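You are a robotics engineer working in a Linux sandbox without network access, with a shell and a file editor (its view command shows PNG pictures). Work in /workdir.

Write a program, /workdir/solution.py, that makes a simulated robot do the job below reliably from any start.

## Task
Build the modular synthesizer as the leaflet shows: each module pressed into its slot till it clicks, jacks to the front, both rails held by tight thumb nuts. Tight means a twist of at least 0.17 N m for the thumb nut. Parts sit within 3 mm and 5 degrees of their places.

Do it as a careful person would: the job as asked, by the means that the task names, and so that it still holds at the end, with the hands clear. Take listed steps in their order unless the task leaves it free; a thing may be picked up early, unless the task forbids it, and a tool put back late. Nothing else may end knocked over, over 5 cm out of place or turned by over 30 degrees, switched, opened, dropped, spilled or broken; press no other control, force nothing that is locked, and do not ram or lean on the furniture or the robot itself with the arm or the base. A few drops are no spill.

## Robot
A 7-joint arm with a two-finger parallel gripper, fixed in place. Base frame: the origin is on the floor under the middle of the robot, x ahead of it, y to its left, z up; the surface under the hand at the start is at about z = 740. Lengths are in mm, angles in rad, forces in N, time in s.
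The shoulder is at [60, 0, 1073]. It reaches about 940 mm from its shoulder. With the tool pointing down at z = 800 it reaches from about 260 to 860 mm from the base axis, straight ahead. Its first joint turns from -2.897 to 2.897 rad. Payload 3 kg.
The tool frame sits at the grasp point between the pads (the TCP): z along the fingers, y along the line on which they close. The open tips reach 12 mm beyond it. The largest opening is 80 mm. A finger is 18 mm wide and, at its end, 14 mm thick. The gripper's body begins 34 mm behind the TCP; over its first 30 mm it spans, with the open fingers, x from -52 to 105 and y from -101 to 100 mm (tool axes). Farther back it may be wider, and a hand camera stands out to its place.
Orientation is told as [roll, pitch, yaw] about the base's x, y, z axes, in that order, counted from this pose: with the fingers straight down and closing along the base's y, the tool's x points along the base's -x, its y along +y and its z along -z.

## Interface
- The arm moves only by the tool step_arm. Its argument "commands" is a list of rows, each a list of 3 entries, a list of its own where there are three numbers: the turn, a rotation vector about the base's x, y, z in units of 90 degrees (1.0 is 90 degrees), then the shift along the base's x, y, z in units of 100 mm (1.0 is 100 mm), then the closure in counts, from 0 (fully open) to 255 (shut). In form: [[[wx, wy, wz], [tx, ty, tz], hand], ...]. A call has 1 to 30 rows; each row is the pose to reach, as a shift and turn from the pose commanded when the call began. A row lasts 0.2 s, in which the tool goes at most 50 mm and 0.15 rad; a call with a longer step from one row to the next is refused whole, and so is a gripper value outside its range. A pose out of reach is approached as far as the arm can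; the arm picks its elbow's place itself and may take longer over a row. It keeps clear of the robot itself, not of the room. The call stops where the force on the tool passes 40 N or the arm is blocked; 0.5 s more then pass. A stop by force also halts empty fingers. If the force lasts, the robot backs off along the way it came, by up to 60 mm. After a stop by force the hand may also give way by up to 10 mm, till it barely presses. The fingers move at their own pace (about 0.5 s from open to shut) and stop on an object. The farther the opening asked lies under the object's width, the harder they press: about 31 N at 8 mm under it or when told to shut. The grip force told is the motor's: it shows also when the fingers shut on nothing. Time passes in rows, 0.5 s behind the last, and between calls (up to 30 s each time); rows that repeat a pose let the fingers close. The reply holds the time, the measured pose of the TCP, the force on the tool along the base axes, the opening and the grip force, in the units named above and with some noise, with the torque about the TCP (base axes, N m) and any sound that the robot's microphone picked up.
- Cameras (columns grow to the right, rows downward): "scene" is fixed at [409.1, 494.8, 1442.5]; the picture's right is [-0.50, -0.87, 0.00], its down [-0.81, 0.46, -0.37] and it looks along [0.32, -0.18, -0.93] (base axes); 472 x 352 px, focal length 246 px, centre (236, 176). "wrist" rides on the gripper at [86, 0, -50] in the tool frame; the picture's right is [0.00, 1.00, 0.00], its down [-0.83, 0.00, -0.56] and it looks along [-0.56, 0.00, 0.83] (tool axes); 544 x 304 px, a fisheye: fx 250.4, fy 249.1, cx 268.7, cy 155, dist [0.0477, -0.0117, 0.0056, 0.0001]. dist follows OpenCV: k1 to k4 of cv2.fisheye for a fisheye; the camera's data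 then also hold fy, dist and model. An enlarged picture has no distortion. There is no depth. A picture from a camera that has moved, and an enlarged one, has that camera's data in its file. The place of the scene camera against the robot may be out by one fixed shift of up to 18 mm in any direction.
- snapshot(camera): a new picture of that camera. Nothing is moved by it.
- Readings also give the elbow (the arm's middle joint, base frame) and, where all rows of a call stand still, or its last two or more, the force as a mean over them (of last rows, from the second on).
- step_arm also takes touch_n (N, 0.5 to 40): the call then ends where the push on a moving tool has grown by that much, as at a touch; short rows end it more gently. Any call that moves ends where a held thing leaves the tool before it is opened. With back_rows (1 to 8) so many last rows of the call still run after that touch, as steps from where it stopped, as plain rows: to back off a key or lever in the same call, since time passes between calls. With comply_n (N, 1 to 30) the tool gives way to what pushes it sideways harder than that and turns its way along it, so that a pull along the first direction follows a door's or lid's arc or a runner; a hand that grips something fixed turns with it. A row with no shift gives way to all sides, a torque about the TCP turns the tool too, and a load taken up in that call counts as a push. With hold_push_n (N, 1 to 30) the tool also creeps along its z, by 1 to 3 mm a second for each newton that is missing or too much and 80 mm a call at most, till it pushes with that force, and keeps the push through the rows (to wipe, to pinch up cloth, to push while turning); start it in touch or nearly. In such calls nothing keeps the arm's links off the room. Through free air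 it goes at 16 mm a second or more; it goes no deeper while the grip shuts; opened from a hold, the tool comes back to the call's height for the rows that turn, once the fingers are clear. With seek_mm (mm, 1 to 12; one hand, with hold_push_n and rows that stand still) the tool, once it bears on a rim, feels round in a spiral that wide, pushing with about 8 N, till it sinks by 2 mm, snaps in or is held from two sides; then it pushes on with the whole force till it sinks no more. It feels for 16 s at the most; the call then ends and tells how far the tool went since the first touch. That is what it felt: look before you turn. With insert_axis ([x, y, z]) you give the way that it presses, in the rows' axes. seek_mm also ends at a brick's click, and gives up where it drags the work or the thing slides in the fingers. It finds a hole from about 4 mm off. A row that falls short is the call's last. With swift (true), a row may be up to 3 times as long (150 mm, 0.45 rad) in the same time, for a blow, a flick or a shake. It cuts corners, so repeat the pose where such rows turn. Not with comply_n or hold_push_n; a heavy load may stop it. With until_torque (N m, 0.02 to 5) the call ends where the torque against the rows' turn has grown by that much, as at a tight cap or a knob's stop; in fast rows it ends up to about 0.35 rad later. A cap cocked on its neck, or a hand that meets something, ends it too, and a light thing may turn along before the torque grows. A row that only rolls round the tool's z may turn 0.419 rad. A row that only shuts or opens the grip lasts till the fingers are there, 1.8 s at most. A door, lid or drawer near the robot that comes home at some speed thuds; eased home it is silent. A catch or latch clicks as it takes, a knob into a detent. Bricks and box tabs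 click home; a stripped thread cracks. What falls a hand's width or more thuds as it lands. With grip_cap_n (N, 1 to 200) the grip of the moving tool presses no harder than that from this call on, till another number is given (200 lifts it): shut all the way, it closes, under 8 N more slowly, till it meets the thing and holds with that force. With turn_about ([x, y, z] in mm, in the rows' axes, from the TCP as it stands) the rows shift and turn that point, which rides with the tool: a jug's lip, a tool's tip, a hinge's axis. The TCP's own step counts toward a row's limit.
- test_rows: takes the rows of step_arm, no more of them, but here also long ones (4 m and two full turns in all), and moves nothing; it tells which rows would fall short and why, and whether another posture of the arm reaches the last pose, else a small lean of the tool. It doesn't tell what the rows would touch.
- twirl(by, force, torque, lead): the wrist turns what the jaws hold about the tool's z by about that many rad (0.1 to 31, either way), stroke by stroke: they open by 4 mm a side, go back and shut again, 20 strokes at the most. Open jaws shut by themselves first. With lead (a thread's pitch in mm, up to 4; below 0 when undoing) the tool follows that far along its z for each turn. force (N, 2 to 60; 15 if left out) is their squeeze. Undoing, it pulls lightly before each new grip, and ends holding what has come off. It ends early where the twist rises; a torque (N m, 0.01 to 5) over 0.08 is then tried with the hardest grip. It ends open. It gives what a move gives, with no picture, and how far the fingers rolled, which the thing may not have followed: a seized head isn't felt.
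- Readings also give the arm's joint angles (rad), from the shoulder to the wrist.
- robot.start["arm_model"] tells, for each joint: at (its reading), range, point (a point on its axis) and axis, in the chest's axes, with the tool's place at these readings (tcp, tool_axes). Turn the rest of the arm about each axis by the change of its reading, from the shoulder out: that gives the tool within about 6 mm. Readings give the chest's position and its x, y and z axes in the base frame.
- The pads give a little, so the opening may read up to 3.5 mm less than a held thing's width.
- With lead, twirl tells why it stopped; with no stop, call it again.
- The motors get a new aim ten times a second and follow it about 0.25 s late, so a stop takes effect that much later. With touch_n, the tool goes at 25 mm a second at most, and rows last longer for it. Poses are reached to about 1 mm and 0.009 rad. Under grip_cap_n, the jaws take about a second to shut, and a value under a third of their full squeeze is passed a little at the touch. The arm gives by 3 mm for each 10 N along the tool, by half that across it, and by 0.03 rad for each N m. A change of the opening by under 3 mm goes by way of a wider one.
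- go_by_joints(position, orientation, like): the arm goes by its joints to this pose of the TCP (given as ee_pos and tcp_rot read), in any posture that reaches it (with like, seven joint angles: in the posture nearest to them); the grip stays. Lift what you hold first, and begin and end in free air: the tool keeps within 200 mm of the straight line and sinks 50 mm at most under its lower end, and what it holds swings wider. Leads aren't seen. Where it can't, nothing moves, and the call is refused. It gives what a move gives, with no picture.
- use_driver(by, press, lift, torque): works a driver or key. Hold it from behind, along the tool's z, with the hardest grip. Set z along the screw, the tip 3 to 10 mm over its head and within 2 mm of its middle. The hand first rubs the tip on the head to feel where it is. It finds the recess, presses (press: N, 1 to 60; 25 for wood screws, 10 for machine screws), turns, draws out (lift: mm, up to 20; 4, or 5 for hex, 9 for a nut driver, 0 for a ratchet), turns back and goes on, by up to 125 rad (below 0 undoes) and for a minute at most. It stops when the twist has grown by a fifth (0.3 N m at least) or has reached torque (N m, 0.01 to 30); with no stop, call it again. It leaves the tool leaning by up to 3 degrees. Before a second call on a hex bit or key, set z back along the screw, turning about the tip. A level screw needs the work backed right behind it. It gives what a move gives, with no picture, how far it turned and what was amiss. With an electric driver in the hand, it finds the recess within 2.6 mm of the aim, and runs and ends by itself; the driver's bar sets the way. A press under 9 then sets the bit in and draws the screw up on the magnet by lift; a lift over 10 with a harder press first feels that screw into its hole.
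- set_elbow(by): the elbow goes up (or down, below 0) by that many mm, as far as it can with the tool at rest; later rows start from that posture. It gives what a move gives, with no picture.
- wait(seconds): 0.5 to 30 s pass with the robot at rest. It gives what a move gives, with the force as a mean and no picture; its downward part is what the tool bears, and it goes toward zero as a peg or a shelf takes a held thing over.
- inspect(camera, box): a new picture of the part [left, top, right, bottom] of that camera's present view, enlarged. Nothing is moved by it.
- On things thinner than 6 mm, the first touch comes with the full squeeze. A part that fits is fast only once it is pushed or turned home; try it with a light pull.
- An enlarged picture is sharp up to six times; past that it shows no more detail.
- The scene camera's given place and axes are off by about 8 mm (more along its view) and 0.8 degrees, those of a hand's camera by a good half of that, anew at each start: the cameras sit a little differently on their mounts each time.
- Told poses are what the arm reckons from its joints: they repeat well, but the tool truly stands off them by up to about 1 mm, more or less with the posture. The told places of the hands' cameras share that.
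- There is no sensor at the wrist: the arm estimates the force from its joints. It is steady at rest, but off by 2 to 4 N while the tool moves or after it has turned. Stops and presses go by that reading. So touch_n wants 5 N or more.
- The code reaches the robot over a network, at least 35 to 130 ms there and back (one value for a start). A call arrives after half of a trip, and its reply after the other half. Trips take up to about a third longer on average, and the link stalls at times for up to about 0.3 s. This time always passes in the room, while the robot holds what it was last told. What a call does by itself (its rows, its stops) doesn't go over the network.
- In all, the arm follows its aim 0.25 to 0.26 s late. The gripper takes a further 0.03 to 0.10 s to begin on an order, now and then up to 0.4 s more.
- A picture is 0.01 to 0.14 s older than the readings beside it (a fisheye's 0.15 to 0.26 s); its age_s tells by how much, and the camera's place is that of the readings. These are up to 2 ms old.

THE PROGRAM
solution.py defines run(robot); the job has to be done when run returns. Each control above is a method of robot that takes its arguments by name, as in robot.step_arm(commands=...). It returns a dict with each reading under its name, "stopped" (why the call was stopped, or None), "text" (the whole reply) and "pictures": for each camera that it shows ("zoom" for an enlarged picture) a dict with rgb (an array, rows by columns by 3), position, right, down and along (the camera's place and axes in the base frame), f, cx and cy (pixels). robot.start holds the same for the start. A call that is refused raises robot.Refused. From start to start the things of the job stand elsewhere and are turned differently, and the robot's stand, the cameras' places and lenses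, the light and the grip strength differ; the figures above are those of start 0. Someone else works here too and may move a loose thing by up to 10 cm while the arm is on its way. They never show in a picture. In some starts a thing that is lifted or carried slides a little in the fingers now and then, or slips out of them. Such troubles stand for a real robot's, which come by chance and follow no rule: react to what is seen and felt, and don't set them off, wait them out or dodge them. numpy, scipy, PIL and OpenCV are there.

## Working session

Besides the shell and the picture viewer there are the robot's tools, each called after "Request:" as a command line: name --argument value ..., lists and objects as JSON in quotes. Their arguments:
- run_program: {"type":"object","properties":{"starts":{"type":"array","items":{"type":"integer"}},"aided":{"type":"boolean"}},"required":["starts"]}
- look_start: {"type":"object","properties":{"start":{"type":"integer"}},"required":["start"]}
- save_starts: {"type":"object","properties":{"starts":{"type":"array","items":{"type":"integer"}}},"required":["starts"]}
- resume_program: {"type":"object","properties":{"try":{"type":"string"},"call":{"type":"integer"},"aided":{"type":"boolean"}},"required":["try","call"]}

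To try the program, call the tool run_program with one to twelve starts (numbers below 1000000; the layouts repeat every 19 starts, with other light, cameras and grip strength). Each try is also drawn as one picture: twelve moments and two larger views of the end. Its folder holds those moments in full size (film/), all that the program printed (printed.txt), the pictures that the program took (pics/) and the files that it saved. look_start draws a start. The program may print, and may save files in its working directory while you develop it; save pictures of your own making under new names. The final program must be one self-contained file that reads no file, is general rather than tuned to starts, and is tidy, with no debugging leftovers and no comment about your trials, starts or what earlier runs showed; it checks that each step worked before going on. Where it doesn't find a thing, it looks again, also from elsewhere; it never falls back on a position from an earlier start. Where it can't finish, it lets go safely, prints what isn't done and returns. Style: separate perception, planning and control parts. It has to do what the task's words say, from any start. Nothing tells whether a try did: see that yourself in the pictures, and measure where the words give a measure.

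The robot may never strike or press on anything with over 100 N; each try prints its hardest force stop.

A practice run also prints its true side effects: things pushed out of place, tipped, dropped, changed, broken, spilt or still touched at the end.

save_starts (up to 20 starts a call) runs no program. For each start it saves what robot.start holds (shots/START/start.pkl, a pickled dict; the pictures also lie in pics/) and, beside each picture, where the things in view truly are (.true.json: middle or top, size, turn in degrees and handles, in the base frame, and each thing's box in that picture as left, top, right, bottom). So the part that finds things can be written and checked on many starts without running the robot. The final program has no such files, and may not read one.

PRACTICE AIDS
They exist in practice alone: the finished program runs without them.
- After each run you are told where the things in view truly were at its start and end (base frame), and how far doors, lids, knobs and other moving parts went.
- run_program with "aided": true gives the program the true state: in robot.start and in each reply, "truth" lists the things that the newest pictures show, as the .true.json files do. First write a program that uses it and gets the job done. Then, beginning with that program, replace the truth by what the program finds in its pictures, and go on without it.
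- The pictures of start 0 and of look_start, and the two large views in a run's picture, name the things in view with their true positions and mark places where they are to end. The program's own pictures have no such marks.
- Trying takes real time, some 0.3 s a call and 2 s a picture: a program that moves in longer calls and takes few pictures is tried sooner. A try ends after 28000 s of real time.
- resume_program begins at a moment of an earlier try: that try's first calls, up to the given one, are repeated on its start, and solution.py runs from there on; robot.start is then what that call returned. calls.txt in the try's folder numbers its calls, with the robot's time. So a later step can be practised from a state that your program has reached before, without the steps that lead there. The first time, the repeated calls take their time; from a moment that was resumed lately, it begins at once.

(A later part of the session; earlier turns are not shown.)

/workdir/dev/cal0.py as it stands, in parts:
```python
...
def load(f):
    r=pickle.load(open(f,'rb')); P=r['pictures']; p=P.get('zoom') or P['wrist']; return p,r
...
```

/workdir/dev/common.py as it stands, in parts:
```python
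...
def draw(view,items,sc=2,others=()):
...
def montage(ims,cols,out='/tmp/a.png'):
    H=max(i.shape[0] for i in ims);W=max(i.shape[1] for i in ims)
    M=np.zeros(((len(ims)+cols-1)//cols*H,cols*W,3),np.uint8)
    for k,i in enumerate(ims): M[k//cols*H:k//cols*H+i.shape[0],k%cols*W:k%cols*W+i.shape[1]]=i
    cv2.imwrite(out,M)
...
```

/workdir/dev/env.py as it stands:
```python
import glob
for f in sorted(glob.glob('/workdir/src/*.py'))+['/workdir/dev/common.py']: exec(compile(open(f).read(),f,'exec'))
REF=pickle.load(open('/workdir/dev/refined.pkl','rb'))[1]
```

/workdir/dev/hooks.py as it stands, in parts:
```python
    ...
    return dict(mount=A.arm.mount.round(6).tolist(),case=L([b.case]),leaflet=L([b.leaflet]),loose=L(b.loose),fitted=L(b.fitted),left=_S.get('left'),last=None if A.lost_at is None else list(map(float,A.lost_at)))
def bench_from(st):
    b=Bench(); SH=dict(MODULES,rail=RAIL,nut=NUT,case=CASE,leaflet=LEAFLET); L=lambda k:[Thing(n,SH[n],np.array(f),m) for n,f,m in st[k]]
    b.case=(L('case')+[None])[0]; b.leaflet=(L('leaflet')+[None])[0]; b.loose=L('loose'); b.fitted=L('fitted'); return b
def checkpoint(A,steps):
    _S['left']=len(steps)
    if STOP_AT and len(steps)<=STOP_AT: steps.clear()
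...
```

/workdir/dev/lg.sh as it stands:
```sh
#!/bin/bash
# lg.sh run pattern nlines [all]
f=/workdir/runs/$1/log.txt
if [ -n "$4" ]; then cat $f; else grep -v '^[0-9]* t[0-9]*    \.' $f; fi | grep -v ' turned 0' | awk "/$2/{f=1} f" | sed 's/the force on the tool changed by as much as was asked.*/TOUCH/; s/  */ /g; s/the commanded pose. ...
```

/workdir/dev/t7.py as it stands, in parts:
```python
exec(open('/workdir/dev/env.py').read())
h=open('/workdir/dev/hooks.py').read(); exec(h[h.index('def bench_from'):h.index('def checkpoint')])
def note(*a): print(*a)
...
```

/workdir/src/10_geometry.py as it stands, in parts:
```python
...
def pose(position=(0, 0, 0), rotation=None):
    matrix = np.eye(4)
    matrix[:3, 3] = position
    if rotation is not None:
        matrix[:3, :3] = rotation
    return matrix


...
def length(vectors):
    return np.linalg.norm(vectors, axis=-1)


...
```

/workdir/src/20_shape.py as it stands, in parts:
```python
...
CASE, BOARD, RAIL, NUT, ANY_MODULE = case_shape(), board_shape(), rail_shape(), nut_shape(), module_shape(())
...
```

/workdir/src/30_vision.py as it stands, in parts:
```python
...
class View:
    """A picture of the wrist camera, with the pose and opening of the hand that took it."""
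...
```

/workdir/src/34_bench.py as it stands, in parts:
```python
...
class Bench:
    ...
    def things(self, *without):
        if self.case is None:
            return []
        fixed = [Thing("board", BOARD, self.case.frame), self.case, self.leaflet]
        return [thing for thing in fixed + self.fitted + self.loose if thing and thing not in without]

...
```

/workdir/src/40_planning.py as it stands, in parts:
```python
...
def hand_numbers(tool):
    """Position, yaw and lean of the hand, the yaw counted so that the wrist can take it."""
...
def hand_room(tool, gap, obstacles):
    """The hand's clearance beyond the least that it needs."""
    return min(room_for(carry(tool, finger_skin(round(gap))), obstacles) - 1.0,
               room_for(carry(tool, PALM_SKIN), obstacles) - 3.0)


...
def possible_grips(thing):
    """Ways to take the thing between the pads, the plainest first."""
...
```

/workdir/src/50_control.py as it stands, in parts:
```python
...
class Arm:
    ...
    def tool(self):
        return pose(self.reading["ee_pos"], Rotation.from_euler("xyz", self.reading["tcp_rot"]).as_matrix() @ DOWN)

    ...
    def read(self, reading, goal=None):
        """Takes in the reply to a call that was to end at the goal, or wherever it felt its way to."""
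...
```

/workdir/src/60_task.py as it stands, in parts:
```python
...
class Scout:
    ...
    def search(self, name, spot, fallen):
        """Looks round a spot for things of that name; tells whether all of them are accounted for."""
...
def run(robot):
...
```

```bash
cd /workdir && W=230 dev/lg.sh 024_start101 'front right nut' 62 all; dev/lg.sh 024_start101 'front left nut' 8; dev/lg.sh 024_start99 'noise module' 9;  dev/lg.sh 024_start102 'filter module' 9
```

```text
335 t635 ===== front right nut
336 t636 . [697.1, 83.5, 862.2] [-0.002, 0.003, 1.926] F [-0.4, -0.5, 0.7] Tz -0.35 g 37.6 0.1
337 t638 . [697.1, 83.5, 862.1] [-0.002, 0.003, 1.926] F [-0.08, -0.54, 0.92] Tz -0.32 g 79.5 0.1
339 t642 . [700.0, -78.4, 873.2] [0.0, 0.099, 0.0] F [-0.1, -1.3, -1.8] Tz 0.07 g 79.5 0.0
340 t642 confirm nut [688.24 -77.53 759.35] [-0.27 0.21 0.62 0. -0. -0. ] 0.75 | err [ 0.24 1.47 -0.65] yaw 138.0 tilt 0
341 t642 take nut [688.24 -77.53 767.15 0. 0. 0. ] 38.4 0.0
342 t643 . [700.0, -78.4, 873.2] [-0.002, 0.099, 0.002] F [-0.98, -1.07, -1.88] Tz -0.02 g 37.9 0.1
343 t645 . [688.4, -77.5, 797.1] [0.0, 0.002, 0.0] F [-0.2, -1.6, 0.1] Tz 0.06 g 37.9 0.0
344 t645 still [-0.66 -0.13 1.14 -0.16 -0.06 -0. ] 0.72
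345 t647 . [688.2, -77.7, 766.8] [0.0, 0.0, 0.0] F [-0.7, -0.8, -2.1] Tz 0.19 g 37.9 0.1
346 t648 . [688.2, -77.7, 766.9] [-0.002, 0.0, 0.0] F [-0.72, -0.98, -2.25] Tz 0.12 g 23.7 36.2
347 t651 . [570.0, 82.6, 848.0] [-0.002, -0.002, 0.007] F [-1.7, -0.1, -2.6] Tz -0.16 g 23.5 35.6
348 t651 held nut [-1.55 -0.14 -1.26 -0.26 0.18 -0. ] 0.73 | err [-1.47 0.48 0.29] yaw 137.0 tilt 0
348 t651 case [637.49 210.89 752.81] [ 2.03 -0.42 0.22 -0. 0. 0.08] 0.59
349 t653 . [574.3, 82.0, 845.4] [0.005, 0.004, 0.007] F [1.0, 0.8, 0.5] Tz 0.06 g 23.5 36.2
350 t654 . [574.4, 82.3, 841.7] [0.005, 0.002, 0.007] F [0.2, 0.2, 3.0] Tz 0.05 g 23.5 36.2 stopped in row 3: TOUCH
350 t654 SEEK 6.88
351 t665 . [582.8, 79.6, 824.3] [0.002, 0.009, 0.021] F [0.46, -0.65, 5.33] Tz 0.02 g 23.7 36.6 the tool went since the first touch: [8.4, -2.7, -17.6] stopped in row 3: it sank and bears again, or is held from two sides; 
352 t666 . [582.7, 79.7, 830.5] [0.002, 0.007, 0.021] F [1.3, 0.4, -1.4] Tz -0.29 g 23.7 36.0
353 t667 . [582.8, 79.7, 830.6] [0.002, 0.007, 0.021] F [1.47, 0.39, -1.13] Tz -0.3 g 28.6 0.1
354 t669 . [583.5, 79.8, 856.5] [0.002, 0.007, 0.021] F [-0.5, 0.4, 0.4] Tz -0.06 g 28.6 0.0
355 t669 sits nut [ 0.41 0.42 0.38 -0. 0. -0. ] 0.1 | err [-9.91 3.71 11.5 ] yaw 135.0 tilt 16
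355 t669 SETBACK the nut does not lie in its place
356 t671 . [584.0, 79.4, 922.6] [0.002, 0.007, 0.019] F [-1.3, 1.5, -1.0] Tz -0.03 g 28.6 0.0
356 t671 ===== front right nut
357 t672 . [583.8, 79.7, 922.6] [0.002, 0.009, 0.019] F [-1.56, 1.57, -0.27] Tz -0.15 g 79.5 0.1
359 t674 . [609.8, 81.4, 983.0] [0.002, 0.398, -0.003] F [-0.6, 2.0, -0.3] Tz -0.19 g 79.5 0.0
364 t678 . [568.1, 66.8, 985.9] [-0.002, 0.15, 1.199] F [-0.5, 3.4, 0.6] Tz -0.15 g 79.5 0.1
367 t681 . [515.1, 81.4, 978.4] [0.002, -0.052, -0.001] F [-0.8, 1.3, 1.2] Tz -0.06 g 79.5 0.0
370 t684 . [565.2, 96.4, 985.6] [-0.002, 0.145, -1.1] F [-1.5, -0.9, -1.0] Tz -0.11 g 79.5 0.0
371 t684 found nut [582.77 79.94 812.17] 0.29 0.61 True
371 t684 found nut [698.36 83.62 816.85] 0.12 0.53 False
373 t716 . [594.9, 79.5, 926.2] [0.002, 0.1, 0.0] F [-1.1, 2.0, -2.0] Tz -0.1 g 79.5 0.1
376 t718 . [583.6, 79.8, 926.7] [0.0, 0.0, 0.897] F [0.2, 2.4, 0.3] Tz 0.02 g 79.5 0.0
379 t722 . [582.8, 79.3, 926.6] [-0.002, -0.003, -0.904] F [1.1, -1.3, -3.0] Tz 0.01 g 79.5 0.1
382 t725 . [638.7, 79.2, 912.7] [0.004, 0.498, 0.0] F [-0.3, 1.2, -0.4] Tz -0.06 g 79.5 0.0
383 t725 confirm nut [582.67 79.48 812.15] [-0.04 -0.67 -0.03 -1.8 -0.52 0.52] 0.6 | err [-0.33 0.48 -2.85] yaw 135.0 tilt 16
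384 t725 take nut [585.41 79.58 821.69 0.03 -0. -0.02] 38.4 0.09
385 t728 . [638.7, 79.2, 912.9] [0.004, 0.498, 0.0] F [-0.42, 1.47, 0.02] Tz -0.02 g 38.1 0.0
386 t729 . [585.4, 80.1, 851.7] [0.002, -0.028, 0.032] F [0.0, -0.4, -1.1] Tz -0.04 g 38.1 0.1
387 t729 still [-1.3 0.44 3.05 0.29 -0.72 -0.08] 0.65
388 t732 . [585.9, 79.8, 821.1] [0.002, -0.026, 0.031] F [-0.2, 1.2, 0.0] Tz 0.25 g 38.1 0.1
389 t733 . [585.9, 79.9, 821.1] [0.002, -0.026, 0.031] F [0.19, 1.35, -0.24] Tz 0.17 g 23.7 35.6
390 t735 . [573.5, 81.8, 849.9] [0.002, -0.302, 0.009] F [-0.3, 0.4, -0.8] Tz -0.11 g 23.7 36.1
391 t735 held nut [-0.34 0.1 1.54 0.58 -0.64 0.02] 0.68 | err [ 0.46 0.84 -1.06] yaw 135.0 tilt 1
391 t735 case [638.45 210.87 752.97] [ 0.96 -0.02 0.16 -0. 0. 0. ] 0.49
392 t736 . [574.8, 82.4, 844.9] [-0.004, -0.293, 0.011] F [-0.5, -0.8, 0.2] Tz 0.12 g 23.7 36.3
393 t737 . [574.7, 82.7, 840.0] [-0.01, -0.29, 0.014] F [0.5, 0.1, 1.0] Tz 0.07 g 23.7 35.9 stopped in row 3: TOUCH
393 t737 SEEK 5.79
394 t746 . [581.5, 79.1, 827.9] [-0.009, -0.279, 0.03] F [0.39, -0.02, 6.06] Tz -0.14 g 23.7 36.2 the tool went since the first touch: [6.5, -3.3, -12.1] stopped in row 3: it sank and bears again, or is held from two sides; 
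395 t747 . [581.5, 79.0, 829.6] [-0.009, -0.279, 0.03] F [-0.3, -0.4, -1.7] Tz -0.12 g 23.7 35.9
396 t748 . [581.5, 79.0, 829.6] [-0.009, -0.279, 0.03] F [-0.08, -0.6, -1.29] Tz -0.09 g 28.6 0.0
397 t749 . [574.3, 79.0, 854.5] [-0.009, -0.279, 0.03] F [2.3, -2.1, -2.3] Tz 0.06 g 28.6 0.1
398 t749 sits nut [ 0.49 0.07 0.99 -0. 0. 0. ] 0.1 | err [-8.88 4.34 11.26] yaw 130.0 tilt 37
398 t749 SETBACK the nut does not lie in its place
399 t751 . [568.5, 79.2, 922.7] [-0.009, -0.279, 0.03] F [-0.7, -1.9, -2.5] Tz 0.05 g 28.6 0.1
399 t751 ===== front right nut
400 t753 . [568.6, 79.1, 922.9] [-0.009, -0.279, 0.03] F [-0.95, -2.07, -2.74] Tz 0.04 g 79.7 0.1
402 t755 . [610.4, 81.6, 983.5] [0.004, 0.396, 0.005] F [-0.7, -0.9, -1.9] Tz -0.1 g 79.7 0.0
407 t759 . [568.5, 66.9, 986.0] [0.002, 0.146, 1.204] F [2.2, 0.0, 1.0] Tz 0.03 g 79.7 0.1
410 t762 . [515.7, 81.4, 978.5] [0.0, -0.056, 0.004] F [0.4, -3.1, -2.3] Tz 0.03 g 79.7 0.0
413 t765 . [565.5, 96.6, 985.9] [0.002, 0.147, -1.101] F [1.2, -3.0, -3.7] Tz 0.16 g 79.7 0.2
242 t379 ===== front left nut
247 t386 confirm nut [693.71 480.68 759.02] [ 0.6 -0.18 0.31 -0. -0. -0. ] 0.63 | err [-1.29 0.68 -0.98] yaw -90.0 tilt 0
248 t386 take nut [693.71 480.68 768.04 -0. -0. -0.15] 38.4 0.04
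251 t390 still [-0.1 1.17 -0.72 -0.12 0.2 -0. ] 0.11
251 t390 SETBACK the nut has been moved
252 t392 ===== front left nut
256 t395 found nut [699.31 558.86 758.97] 0.0 0.66 True
259 t398 confirm nut [699.11 558.74 758.84] [-0.2 -0.13 -0.13 -0. 0. -0.01] 0.65 | err [-1.89 -0.26 -1.16] yaw -93.0 tilt 0
46 t62 ===== noise module
49 t64 confirm noise [629.79 490.57 785.57] [-0.23 -0.75 0.23 0. 0. 0.07] 0.76 | err [-0.21 0.57 -0.43] yaw -90.0 tilt 0
50 t64 take noise [629.79 490.57 814.97 0. 0. 0. ] 34.0 0.0
53 t68 still [-0.21 2.48 1.84 -0.56 -2.98 0.22] 0.11
53 t68 SETBACK the noise has been moved
54 t69 ===== noise module
58 t72 found noise [565.57 509.02 785.77] 0.0 0.7 True
61 t75 confirm noise [565.47 508.75 786.13] [-0.1 -0.26 0.36 -0. 0. 0.1 ] 0.76 | err [-0.53 -0.25 0.13] yaw -90.0 tilt 0
62 t75 take noise [565.47 508.75 815.53 0.01 -0. 0. ] 34.0 0.0
70 t96 ===== filter module
73 t98 confirm filter [629.96 424.78 784.82] [ 0.22 -0.52 -0.15 0. 0. 0.03] 0.8 | err [-0.04 -0.22 -1.18] yaw -90.0 tilt 0
74 t98 take filter [629.96 424.78 814.22 0. 0. 0. ] 34.0 0.0
77 t102 still [ 2.58 1.38 2.64 -0.1 1.44 0.87] 0.12
77 t102 SETBACK the filter has been moved
78 t104 ===== filter module
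82 t106 found filter [646.47 472.9 784.53] 0.0 0.74 True
85 t110 confirm filter [646.69 472.34 784.07] [ 0.22 -0.56 -0.46 0. 0. -0.05] 0.8 | err [-0.31 0.34 -1.93] yaw -82.0 tilt 0
86 t110 take filter [646.69 472.34 813.47 0.15 0. 0. ] 34.0 0.0
```

```bash
cd /workdir && grep ' case \|survey' runs/024_start101/log.txt | cut -c1-120 | sed 's/  */ /g' | awk 'NR==1||NR>11' | head -20; cat dev/pk.py dev/common.py; python3 - <<'E'
import pickle,glob
for f in sorted(glob.glob('runs/024_start101/v*.pkl')):
    n=int(f[-7:-4])
    if 190<n<460:
        d=pickle.load(open(f,'rb')); c=[(t['centre'],t['yaw']) for t in d['truth'] if 'case' in t['name']]
        if c: print(n,c,end='; ')
E
ls runs/024_start101/pics | sed -n 50,56p
```

```text
21 t19 survey [-1.5 -1.5 -7.5 -0.25 -0.26 0.16] [631.41 211. 752.32 -0. 0. 0.22] 0.64
154 t202 case [631.05 210.83 752.29] [-0.75 -0.07 -0.13 -0. 0. 0.08] 0.7
167 t219 case [631.08 211.05 752.11] [ 0.03 0.22 -0.18 0. 0. -0.02] 0.65
170 t221 case [631.42 210.81 752.03] [ 0.34 -0.24 -0.07 -0. 0. 0.04] 0.63
186 t244 case [631.91 210.69 752.4 ] [ 0.49 -0.12 0.37 -0. -0. 0.07] 0.6
189 t246 case [631.74 210.79 752.45] [-0.17 0.1 0.04 0. 0. -0.16] 0.59
205 t269 case [631.62 210.79 752.22] [-0.12 -0.01 -0.23 0. 0. 0.03] 0.6
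216 t282 case [633.65 209.79 752.44] [ 2.04 -0.99 0.22 0. -0. 0.03] 0.67
267 t410 case [633.78 210.45 752.49] [ 0.12 0.66 0.05 -0. 0. -0.06] 0.58
307 t531 case [635.46 211.31 752.6 ] [ 1.69 0.86 0.11 -0. 0. 0.15] 0.55
348 t651 case [637.49 210.89 752.81] [ 2.03 -0.42 0.22 -0. 0. 0.08] 0.59
391 t735 case [638.45 210.87 752.97] [ 0.96 -0.02 0.16 -0. 0. 0. ] 0.49
434 t817 case [638.5 210.11 752.97] [ 0.05 -0.76 -0. 0. 0. -0.04] 0.45
import sys,cv2,numpy as np,pickle
# usage: pk.py out cols scale pkl...   (rotates 180)
out,cols,sc=sys.argv[1],int(sys.argv[2]),float(sys.argv[3])
ims=[]
for f in sys.argv[4:]:
    r=pickle.load(open(f,'rb')); P=r['pictures']; p=P.get('zoom') or P['wrist']
    i=cv2.resize(p['rgb'][::-1,::-1,::-1],None,fx=sc,fy=sc,interpolation=cv2.INTER_CUBIC if sc>1 else cv2.INTER_AREA)
    cv2.putText(i,f.split('start')[-1][:-4],(2,12),0,0.4,(0,255,255)); ims.append(i)
H=max(i.shape[0] for i in ims);W=max(i.shape[1] for i in ims)
rows=(len(ims)+cols-1)//cols
M=np.zeros((rows*H,cols*W,3),np.uint8)
for k,i in enumerate(ims):
    y,x=k//cols*H,k%cols*W
    M[y:y+i.shape[0],x:x+i.shape[1]]=i
cv2.imwrite(out,M)
import pickle,glob,sys,time,os
np.set_printoptions(suppress=True,precision=2,linewidth=170)
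def toolof(r): return pose(r['ee_pos'],Rotation.from_euler('xyz',r['tcp_rot']).as_matrix()@np.diag([-1.,1,-1]))
def loadview(f,mount=np.eye(4)):
    r=pickle.load(open(f,'rb')); P=r['pictures']; p=P.get('zoom') or P['wrist']; q=r.get('pose',r)
    v=View(p,toolof(q),min(q['finger_gap'],80),mount); v.truth=r.get('truth',[]); v.name=f.split('start')[-1][:-4]; v.pic=p; return v
def draw(view,items,sc=2,others=()):
    im=cv2.resize((255*(view.rgb[...,::-1]/255.)**.7).astype(np.uint8),None,fx=sc,fy=sc,interpolation=cv2.INTER_CUBIC)
    for it in items:
        shape,frame=it[:2]
        P=carry(frame,shape.outline(carry(inverse(frame),view.eye))[:,:3])
        if len(it)<3: P=P[view.sees(P,others)]
        for u in (view.project(P)+.5)*sc-.5:
            if abs(u).max()<5000: cv2.circle(im,tuple(np.rint(u*8).astype(int)),6,(0,255,0),-1,cv2.LINE_8,3)
    im=im[::-1,::-1].copy(); cv2.putText(im,getattr(view,'name',''),(2,12),0,.45,(0,255,255)); return im
def montage(ims,cols,out='/tmp/a.png'):
    H=max(i.shape[0] for i in ims);W=max(i.shape[1] for i in ims)
    M=np.zeros(((len(ims)+cols-1)//cols*H,cols*W,3),np.uint8)
    for k,i in enumerate(ims): M[k//cols*H:k//cols*H+i.shape[0],k%cols*W:k%cols*W+i.shape[1]]=i
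    cv2.imwrite(out,M)
def trueframe(t):
    c=np.array(t['centre'],float); n=t['name']
    if 'rail' in n: return pose(c,turn(Z*np.radians(t['yaw'])))
    return pose([c[0],c[1],t['foot_top_z'][0]],turn(Z*np.radians(t['yaw']+90)))
def diff(a,b): return np.r_[a[:3,3]-b[:3,3],np.degrees(turn_vector(a[:3,:3]@b[:3,:3].T))]
193 [([632.0, 210.0, 790.0], -90.0)]; 205 [([632.0, 210.0, 790.0], -90.0)]; 208 [([632.0, 210.0, 790.0], -90.0)]; 212 [([632.0, 210.0, 790.0], -90.0)]; 216 [([632.0, 210.0, 790.0], -90.0)]; 221 [([632.0, 210.0, 790.0], -90.0)]; 223 [([632.0, 210.0, 790.0], -90.0)]; 242 [([632.0, 210.0, 790.0], -90.0)]; 247 [([632.0, 210.0, 790.0], -90.0)]; 251 [([632.0, 210.0, 790.0], -90.0)]; 256 [([632.0, 210.0, 790.0], -90.0)]; 259 [([632.0, 210.0, 790.0], -90.0)]; 263 [([632.0, 210.0, 790.0], -90.0)]; 267 [([632.0, 210.0, 790.0], -90.0)]; 273 [([632.0, 210.0, 790.0], -90.0)]; 275 [([632.0, 210.0, 790.0], -90.0)]; 294 [([632.0, 210.0, 790.0], -90.0)]; 299 [([632.0, 210.0, 790.0], -90.0)]; 303 [([632.0, 210.0, 790.0], -90.0)]; 307 [([632.0, 210.0, 790.0], -90.0)]; 313 [([632.0, 210.0, 790.0], -90.0)]; 316 [([632.0, 210.0, 790.0], -90.0)]; 335 [([632.0, 209.0, 790.0], -90.0)]; 340 [([632.0, 209.0, 790.0], -90.0)]; 344 [([632.0, 209.0, 790.0], -90.0)]; 348 [([632.0, 209.0, 790.0], -90.0)]; 355 [([631.0, 210.0, 790.0], -90.0)]; 360 [([631.0, 210.0, 790.0], -90.0)]; 362 [([631.0, 210.0, 790.0], -90.0)]; 365 [([631.0, 210.0, 790.0], -90.0)]; 368 [([631.0, 210.0, 790.0], -90.0)]; 371 [([631.0, 210.0, 790.0], -90.0)]; 374 [([631.0, 210.0, 790.0], -90.0)]; 377 [([631.0, 210.0, 790.0], -90.0)]; 380 [([631.0, 210.0, 790.0], -90.0)]; 383 [([631.0, 210.0, 790.0], -90.0)]; 387 [([631.0, 210.0, 790.0], -90.0)]; 391 [([631.0, 210.0, 790.0], -90.0)]; 398 [([631.0, 210.0, 790.0], -90.0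)]; 403 [([631.0, 210.0, 790.0], -90.0)]; 405 [([631.0, 210.0, 790.0], -90.0)]; 408 [([631.0, 210.0, 790.0], -90.0)]; 411 [([631.0, 210.0, 790.0], -90.0)]; 414 [([631.0, 210.0, 790.0], -90.0)]; 417 [([631.0, 210.0, 790.0], -90.0)]; 420 [([631.0, 210.0, 790.0], -90.0)]; 423 [([631.0, 210.0, 790.0], -90.0)]; 426 [([631.0, 210.0, 790.0], -90.0)]; 430 [([631.0, 210.0, 790.0], -90.0)]; 434 [([631.0, 210.0, 790.0], -90.0)]; 439 [([631.0, 210.0, 790.0], -90.0)]; 444 [([631.0, 210.0, 790.0], -90.0)]; 446 [([631.0, 210.0, 790.0], -90.0)]; 449 [([631.0, 210.0, 790.0], -90.0)]; 452 [([631.0, 210.0, 790.0], -90.0)]; 455 [([631.0, 210.0, 790.0], -90.0)]; 458 [([631.0, 210.0, 790.0], -90.0)]; 142_zoom.png
145_zoom.json
145_zoom.png
149_zoom.json
149_zoom.png
154_zoom.json
154_zoom.png
```

```bash
cd /workdir && cat >> dev/common.py <<'E'
_h=open('/workdir/dev/hooks.py').read(); exec(_h[_h.index('def bench_from'):_h.index('def checkpoint')])
def note(*a):
    if VERBOSE: print(*[round(float(x),2) if isinstance(x,(float,np.floating)) else x for x in a])
VERBOSE=True
def error(t): return ''
def lv(run,n):
    d=pickle.load(open(f'/workdir/runs/{run}/v{n:03d}.pkl','rb')); p=dict(d['pic'])
    f=glob.glob(f'/workdir/runs/{run}/pics/{n:03d}_*.png')[0]; p['rgb']=cv2.imread(f)[...,::-1]
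    v=View(p,d['tool'],d['gap'],d['mount']); v.truth=d['truth']; v.name=f'{run[4:]}:{n}'; v.state=d['state']; v.bench=bench_from(d['state']); return v
def calls(run,pat):
    import re
    return [int(l.split()[0]) for l in open(f'/workdir/runs/{run}/log.txt') if re.search(pat,l)]
E
cat > dev/t8.py <<'E'
exec(open('/workdir/dev/env.py').read())
ims=[]
c0=lv('024_start101',212).bench.case.frame
for n in (216,267,307,348):
    v=lv('024_start101',n); b=v.bench
    ims.append(draw(v,[(CASE,c0)],1.4,b.things(b.case)))
montage(ims,2)
E
python3 dev/t8.py
```

```text
Traceback (most recent call last):
  File "/workdir/dev/t8.py", line 3, in <module>
    c0=lv('024_start101',212).bench.case.frame
       ~~^^^^^^^^^^^^^^^^^^^^
  File "/workdir/dev/common.py", line 33, in lv
    f=glob.glob(f'/workdir/runs/{run}/pics/{n:03d}_*.png')[0]; p['rgb']=cv2.imread(f)[...,::-1]
      ~~~~~~~~~~~~~~~~~~~~~~~~~~~~~~~~~~~~~~~~~~~~~~~~~~~~^^^
IndexError: list index out of range
```

View /tmp/a.png

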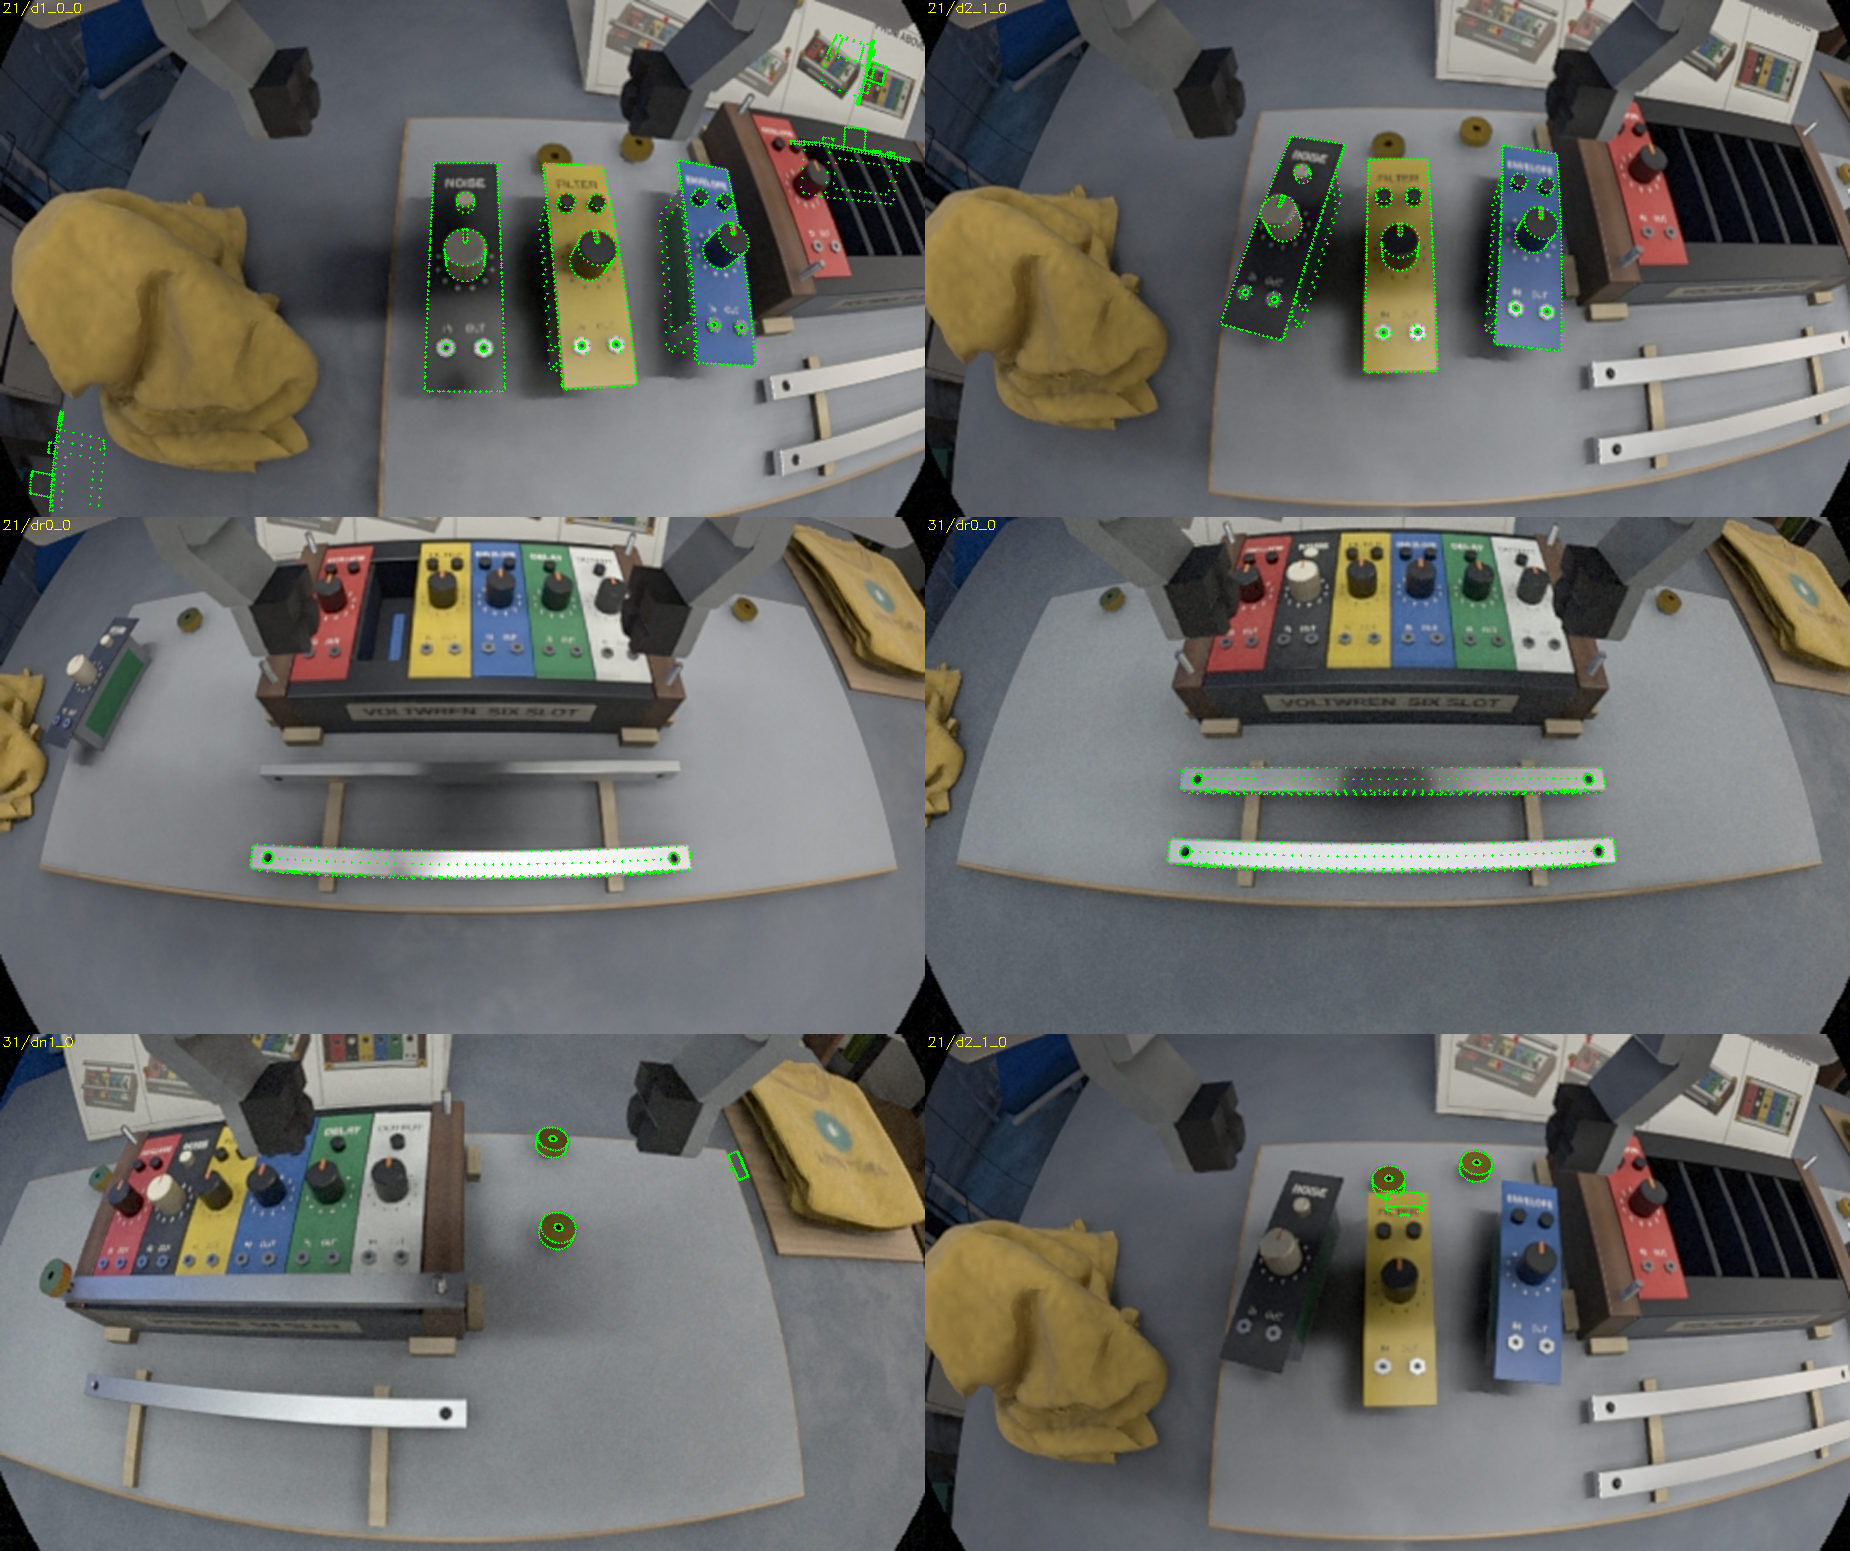

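```bash
cd /workdir && ls runs/024_start101/pics | grep png | tr '\n' ' '; ls runs/024_start101 | tr '\n' ' ' | cut -c1-900; du -sh runs; df -h /workdir | tail -1
```

```text
000_scene.png 000_wrist.png 003_wrist.png 007_zoom.png 010_zoom.png 014_zoom.png 017_zoom.png 020_zoom.png 024_zoom.png 028_zoom.png 032_zoom.png 039_zoom.png 055_zoom.png 059_zoom.png 063_zoom.png 069_zoom.png 085_zoom.png 088_zoom.png 093_zoom.png 098_zoom.png 114_zoom.png 118_zoom.png 122_zoom.png 127_zoom.png 142_zoom.png 145_zoom.png 149_zoom.png 154_zoom.png 169_zoom.png 172_zoom.png 176_zoom.png 181_zoom.png 195_zoom.png 199_zoom.png 203_zoom.png 216_zoom.png 220_zoom.png 224_zoom.png 237_zoom.png 240_zoom.png 245_zoom.png 249_zoom.png 254_zoom.png 257_zoom.png 280_zoom.png 285_zoom.png 289_zoom.png 294_zoom.png 298_zoom.png 302_zoom.png 306_zoom.png 313_zoom.png 315_zoom.png 337_zoom.png 342_zoom.png 347_zoom.png 351_zoom.png 357_zoom.png 360_zoom.png 382_zoom.png 387_zoom.png 391_zoom.png 396_zoom.png 403_zoom.png 408_zoom.png 410_zoom.png 413_zoom.png 416_zoom.png 420_zoom.png 423_zoom.png 427_zoom.png 430_zoom.png 433_zoom.png 437_zoom.png 441_zoom.png 448_zoom.png 453_zoom.png 455_zoom.png 459_zoom.png 462_zoom.png 465_zoom.png 468_zoom.png 472_zoom.png 475_zoom.png 478_zoom.png 482_zoom.png 486_zoom.png 491_zoom.png 496_zoom.png 498_zoom.png 501_zoom.png 504_zoom.png 507_zoom.png 511_zoom.png 514_zoom.png 517_zoom.png 520_zoom.png 523_zoom.png 526_zoom.png 529_zoom.png 532_zoom.png 535_zoom.png 538_zoom.png 542_zoom.png 545_zoom.png 548_zoom.png 551_zoom.png 554_zoom.png 557_zoom.png 561_zoom.png 572_zoom.png 574_zoom.png 577_zoom.png 581_zoom.png 584_zoom.png 587_zoom.png 590_zoom.png 593_zoom.png 596_zoom.png 600_zoom.png 612_zoom.png 615_zoom.png 618_zoom.png 621_zoom.png 624_zoom.png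 626_zoom.png 629_zoom.png 632_zoom.png 635_zoom.png 639_zoom.png 642_zoom.png 645_zoom.png 648_zoom.png 651_zoom.png 654_zoom.png 657_zoom.png 660_zoom.png 663_zoom.png 666_zoom.png 670_zoom.png 673_zoom.png 676_zoom.png 679_zoom.png 682_zoom.png 685_zoom.png 688_zoom.png 692_zoom.png 695_zoom.png 698_zoom.png 701_zoom.png 704_zoom.png 706_zoom.png 709_zoom.png 712_zoom.png 715_zoom.png 718_zoom.png 721_zoom.png 724_zoom.png 727_zoom.png 731_zoom.png 734_zoom.png 737_zoom.png 740_zoom.png 743_zoom.png 746_zoom.png 750_zoom.png 754_zoom.png 767_zoom.png 769_zoom.png 772_zoom.png 775_zoom.png 778_zoom.png 782_zoom.png 785_zoom.png 788_zoom.png 791_zoom.png 794_zoom.png 797_zoom.png 800_zoom.png 803_zoom.png 806_zoom.png 809_zoom.png 812_zoom.png 815_zoom.png 818_zoom.png 821_zoom.png 825_zoom.png 828_zoom.png 831_zoom.png 834_zoom.png 842_zoom.png 845_zoom.png 848_zoom.png 852_zoom.png 860_zoom.png 863_zoom.png 866_zoom.png 869_zoom.png calls.txt film film.png log.txt pics printed.txt solution.py v003.pkl v006.pkl v009.pkl v012.pkl v015.pkl v018.pkl v021.pkl v024.pkl v028.pkl v033.pkl v046.pkl v049.pkl v053.pkl v057.pkl v070.pkl v073.pkl v077.pkl v081.pkl v095.pkl v098.pkl v102.pkl v106.pkl v119.pkl v122.pkl v126.pkl v130.pkl v143.pkl v146.pkl v150.pkl v154.pkl v167.pkl v170.pkl v174.pkl v186.pkl v189.pkl v193.pkl v205.pkl v208.pkl v212.pkl v216.pkl v221.pkl v223.pkl v242.pkl v247.pkl v251.pkl v256.pkl v259.pkl v263.pkl v267.pkl v273.pkl v275.pkl v294.pkl v299.pkl v303.pkl v307.pkl v313.pkl v316.pkl v335.pkl v340.pkl v344.pkl v348.pkl v355.pkl v360.pkl v362.pkl v365.pkl v368.pkl v371.pkl v374.pkl v377.pkl v380.pkl v383.pkl v387.pkl v391.pkl v398.pkl v403.pkl v405.pkl v408.pkl v411.pkl v414.pkl v417.pkl v420.pkl v423.pkl v426.pkl v430.pkl v434.pkl v439.pkl v444.pkl v446.pkl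 v449.pkl v452.pkl v455.pkl v458.pkl v461.pkl v4
1.1G	runs
/dev/vda        252G  2.5G   79G   4% /
```

```bash
cd /workdir && python3 - <<'E'
p='dev/common.py'; s=open(p).read()
s=s.replace("f=glob.glob(f'/workdir/runs/{run}/pics/{n:03d}_*.png')[0];","vs=sorted(int(os.path.basename(x)[1:-4]) for x in glob.glob(f'/workdir/runs/{run}/v*.pkl')); ps=sorted(glob.glob(f'/workdir/runs/{run}/pics/*.png'),key=lambda x:int(os.path.basename(x).split('_')[0])); f=ps[len(ps)-len(vs)+vs.index(n)];")
open(p,'w').write(s)
E
python3 dev/t8.py
```

```text
(no output)
```

View /tmp/a.png

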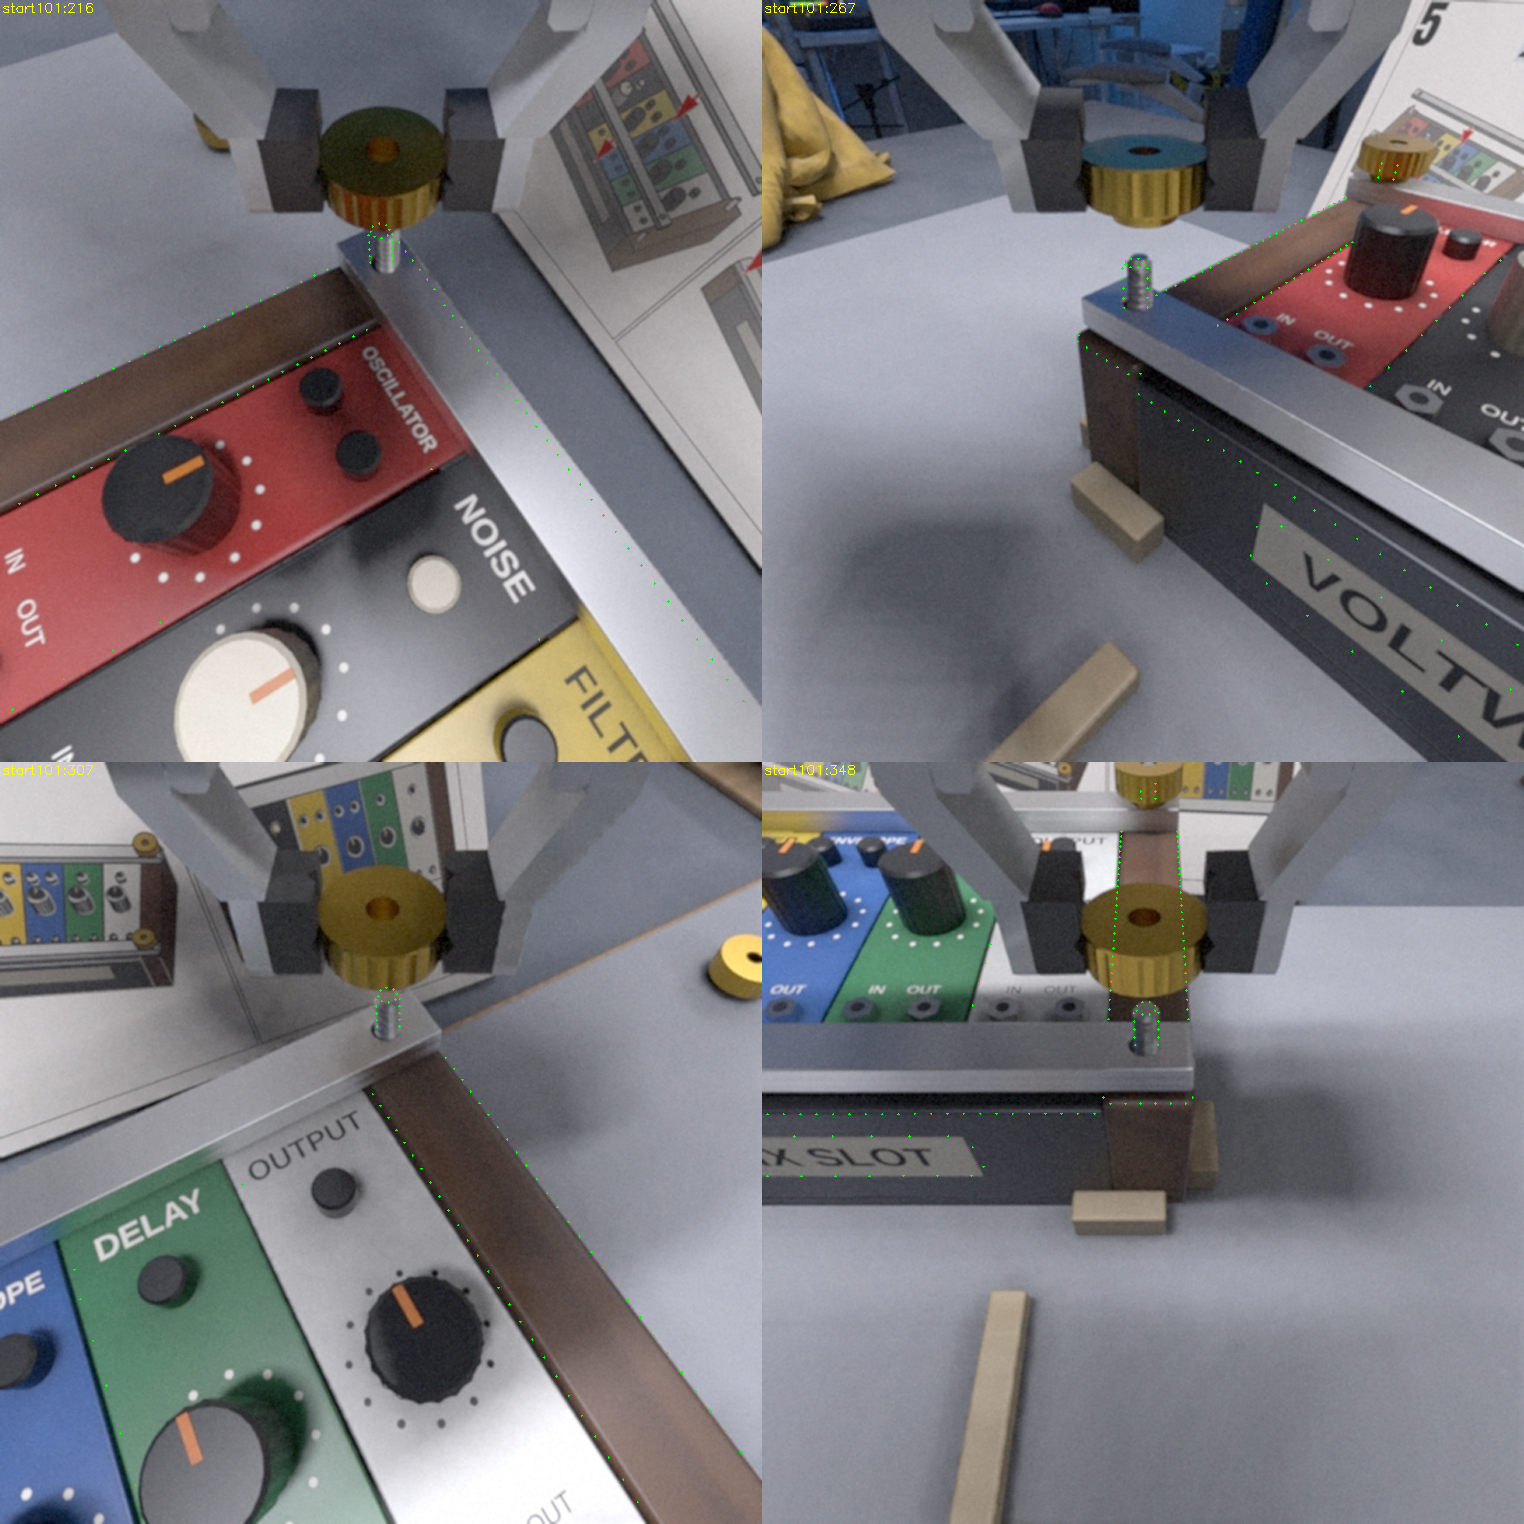

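```bash
cd /workdir && cat > dev/t8.py <<'E'
exec(open('/workdir/dev/env.py').read())
v=lv('024_start97',214); b=v.bench
print([(t.name,t.middle,round(t.match,2)) for t in b.loose], b.leaflet.frame)
nut=min(b.loose,key=lambda t:length(t.middle-(795,360,760)))
G=possible_grips(nut); print(len(G))
for g in G[:10]:
    print(hand_numbers(g.tool),g.opening,round(g.cost,2),[(t.name,round(float(hand_room(g.tool,g.opening,[t])),1)) for t in b.things() if hand_room(g.tool,g.opening,[t])<1])
r=[(min(hand_room(g.tool@pose(-Z*k),g.opening,b.things()) for k in (0,8,16,30)),hand_numbers(g.tool)) for g in G]
r.sort(key=lambda x:-x[0]); print(r[:4])
E
python3 dev/t8.py; for r in 022_start27 022_start62 024_start99 024_start103 024_start104; do grep -A9 ' held nut' runs/$r/log.txt | grep -B1 ' g 2[89]\.' | grep ' g 23' | sed 's/  */ /g' | cut -c1-150; done
```

```text
[('nut', array([778.84, 428.39, 759.37]), 0.7), ('nut', array([ 795.22, -109.62,  759.34]), 0.69), ('nut', array([795.23, -39.52, 759.38]), 0.62), ('nut', array([795.69, 361.03, 759.46]), 0.7)] [[  0.87   0.05   0.5  867.41]
 [ -0.04   1.    -0.03 172.85]
 [ -0.5    0.     0.87 752.93]
 [  0.     0.     0.     1.  ]]
164
[795.69 361.03 768.47   0.26   0.04  -0.14] 38.4 0.17 [('case', -6.6), ('oscillator', -2.4), ('rail', -6.6)]
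[795.69 361.03 768.47   0.52   0.07  -0.13] 38.4 0.18 [('case', -12.8), ('rail', -5.6)]
[795.69 361.03 769.38  -0.    -0.    -0.3 ] 38.4 0.18 [('case', -10.1), ('oscillator', -9.1), ('rail', -7.0)]
[795.69 361.03 769.38   0.26   0.08  -0.29] 38.4 0.19 [('case', -10.1), ('oscillator', -4.0), ('rail', -5.6)]
[795.69 361.03 768.47  -0.    -0.    -0.15] 38.4 0.19 [('case', -6.6), ('oscillator', -5.5), ('rail', -4.4)]
[795.69 361.03 769.38  -0.26  -0.08  -0.29] 38.4 0.19 [('case', -10.1), ('oscillator', -7.2), ('rail', -1.4)]
[795.69 361.03 769.38   0.52   0.15  -0.26] 38.4 0.2 [('case', -14.0), ('rail', -6.1), ('rail', -1.9)]
[795.69 361.03 768.47   0.79   0.11  -0.11] 38.4 0.2 [('case', -12.6), ('oscillator', -12.0)]
[795.69 361.03 769.38   0.79   0.21  -0.21] 38.4 0.2 [('case', -13.8), ('oscillator', -16.6), ('rail', -2.1)]
[795.69 361.03 769.38   1.05   0.26  -0.15] 38.4 0.21 [('case', -14.0), ('oscillator', -18.7), ('noise', -0.8)]
[(np.float64(-1.2115578526148951), array([795.69, 361.03, 770.07,   2.36,  -0.57,  -0.57])), (np.float64(-1.2115578526148951), array([795.69, 361.03, 770.07,   2.36,  -0.57,  -0.57])), (np.float64(-2.2321307168599773), array([795.69, 361.03, 770.24,   2.36,  -0.42,  -0.42])), (np.float64(-2.2321307168599773), array([795.69, 361.03, 770.24,   2.36,  -0.42,  -0.42]))]
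244 t341 . [798.7, 88.1, 834.9] [-0.005, 0.014, 0.525] F [-0.03, -0.7, 5.3] Tz 0.07 g 23.9 37.0 the tool went since the first touch: [-0.6, 0.2, -4.3]
326 t579 . [797.1, -168.2, 835.0] [-0.007, 0.012, -0.784] F [-2.37, 0.03, 6.95] Tz 0.04 g 23.5 37.0 the tool went since the first touch: [-1.3, -0.1, 
285 t398 . [748.5, 37.8, 834.7] [0.0, 0.018, -1.307] F [0.3, -1.1, 1.1] Tz -0.19 g 23.7 29.8 stopped in row 4: the force on the tool changed by as muc
409 t751 . [616.0, -218.3, 835.3] [0.002, 0.005, 0.002] F [-0.71, 1.43, 7.2] Tz 0.08 g 23.7 29.8 the tool went since the first touch: [-0.5, 0.4, -4.6
230 t296 . [748.2, 288.9, 835.4] [0.009, 0.014, 0.787] F [-0.46, 0.01, 5.04] Tz 0.01 g 23.7 30.1 the tool went since the first touch: [-1.0, -0.5, -4.
309 t533 . [747.6, 32.1, 835.4] [-0.001, -0.002, -0.785] F [-0.3, 0.8, 0.3] Tz 0.15 g 23.7 30.3 stopped in row 4: the force on the tool changed by as 
217 t289 . [799.6, 88.6, 834.6] [-0.007, 0.007, 0.523] F [0.3, 0.2, -1.6] Tz -0.2 g 23.8 25.1 stopped in row 4: the force on the tool changed by as mu
296 t525 . [798.2, -166.7, 834.8] [-0.006, 0.005, -0.782] F [-1.35, 0.48, 5.45] Tz -0.23 g 23.7 24.6 the tool went since the first touch: [-0.8, 0.1, 
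218 t284 . [747.5, 288.4, 835.0] [0.002, 0.011, 0.789] F [-0.45, -0.87, 5.15] Tz -0.09 g 23.6 32.3 the tool went since the first touch: [-1.0, -0.6, -
336 t632 . [615.9, 31.3, 834.7] [-0.001, 0.0, 0.005] F [-0.7, 0.2, -0.7] Tz 0.07 g 23.9 31.9 stopped in row 4: the force on the tool changed by as muc
```

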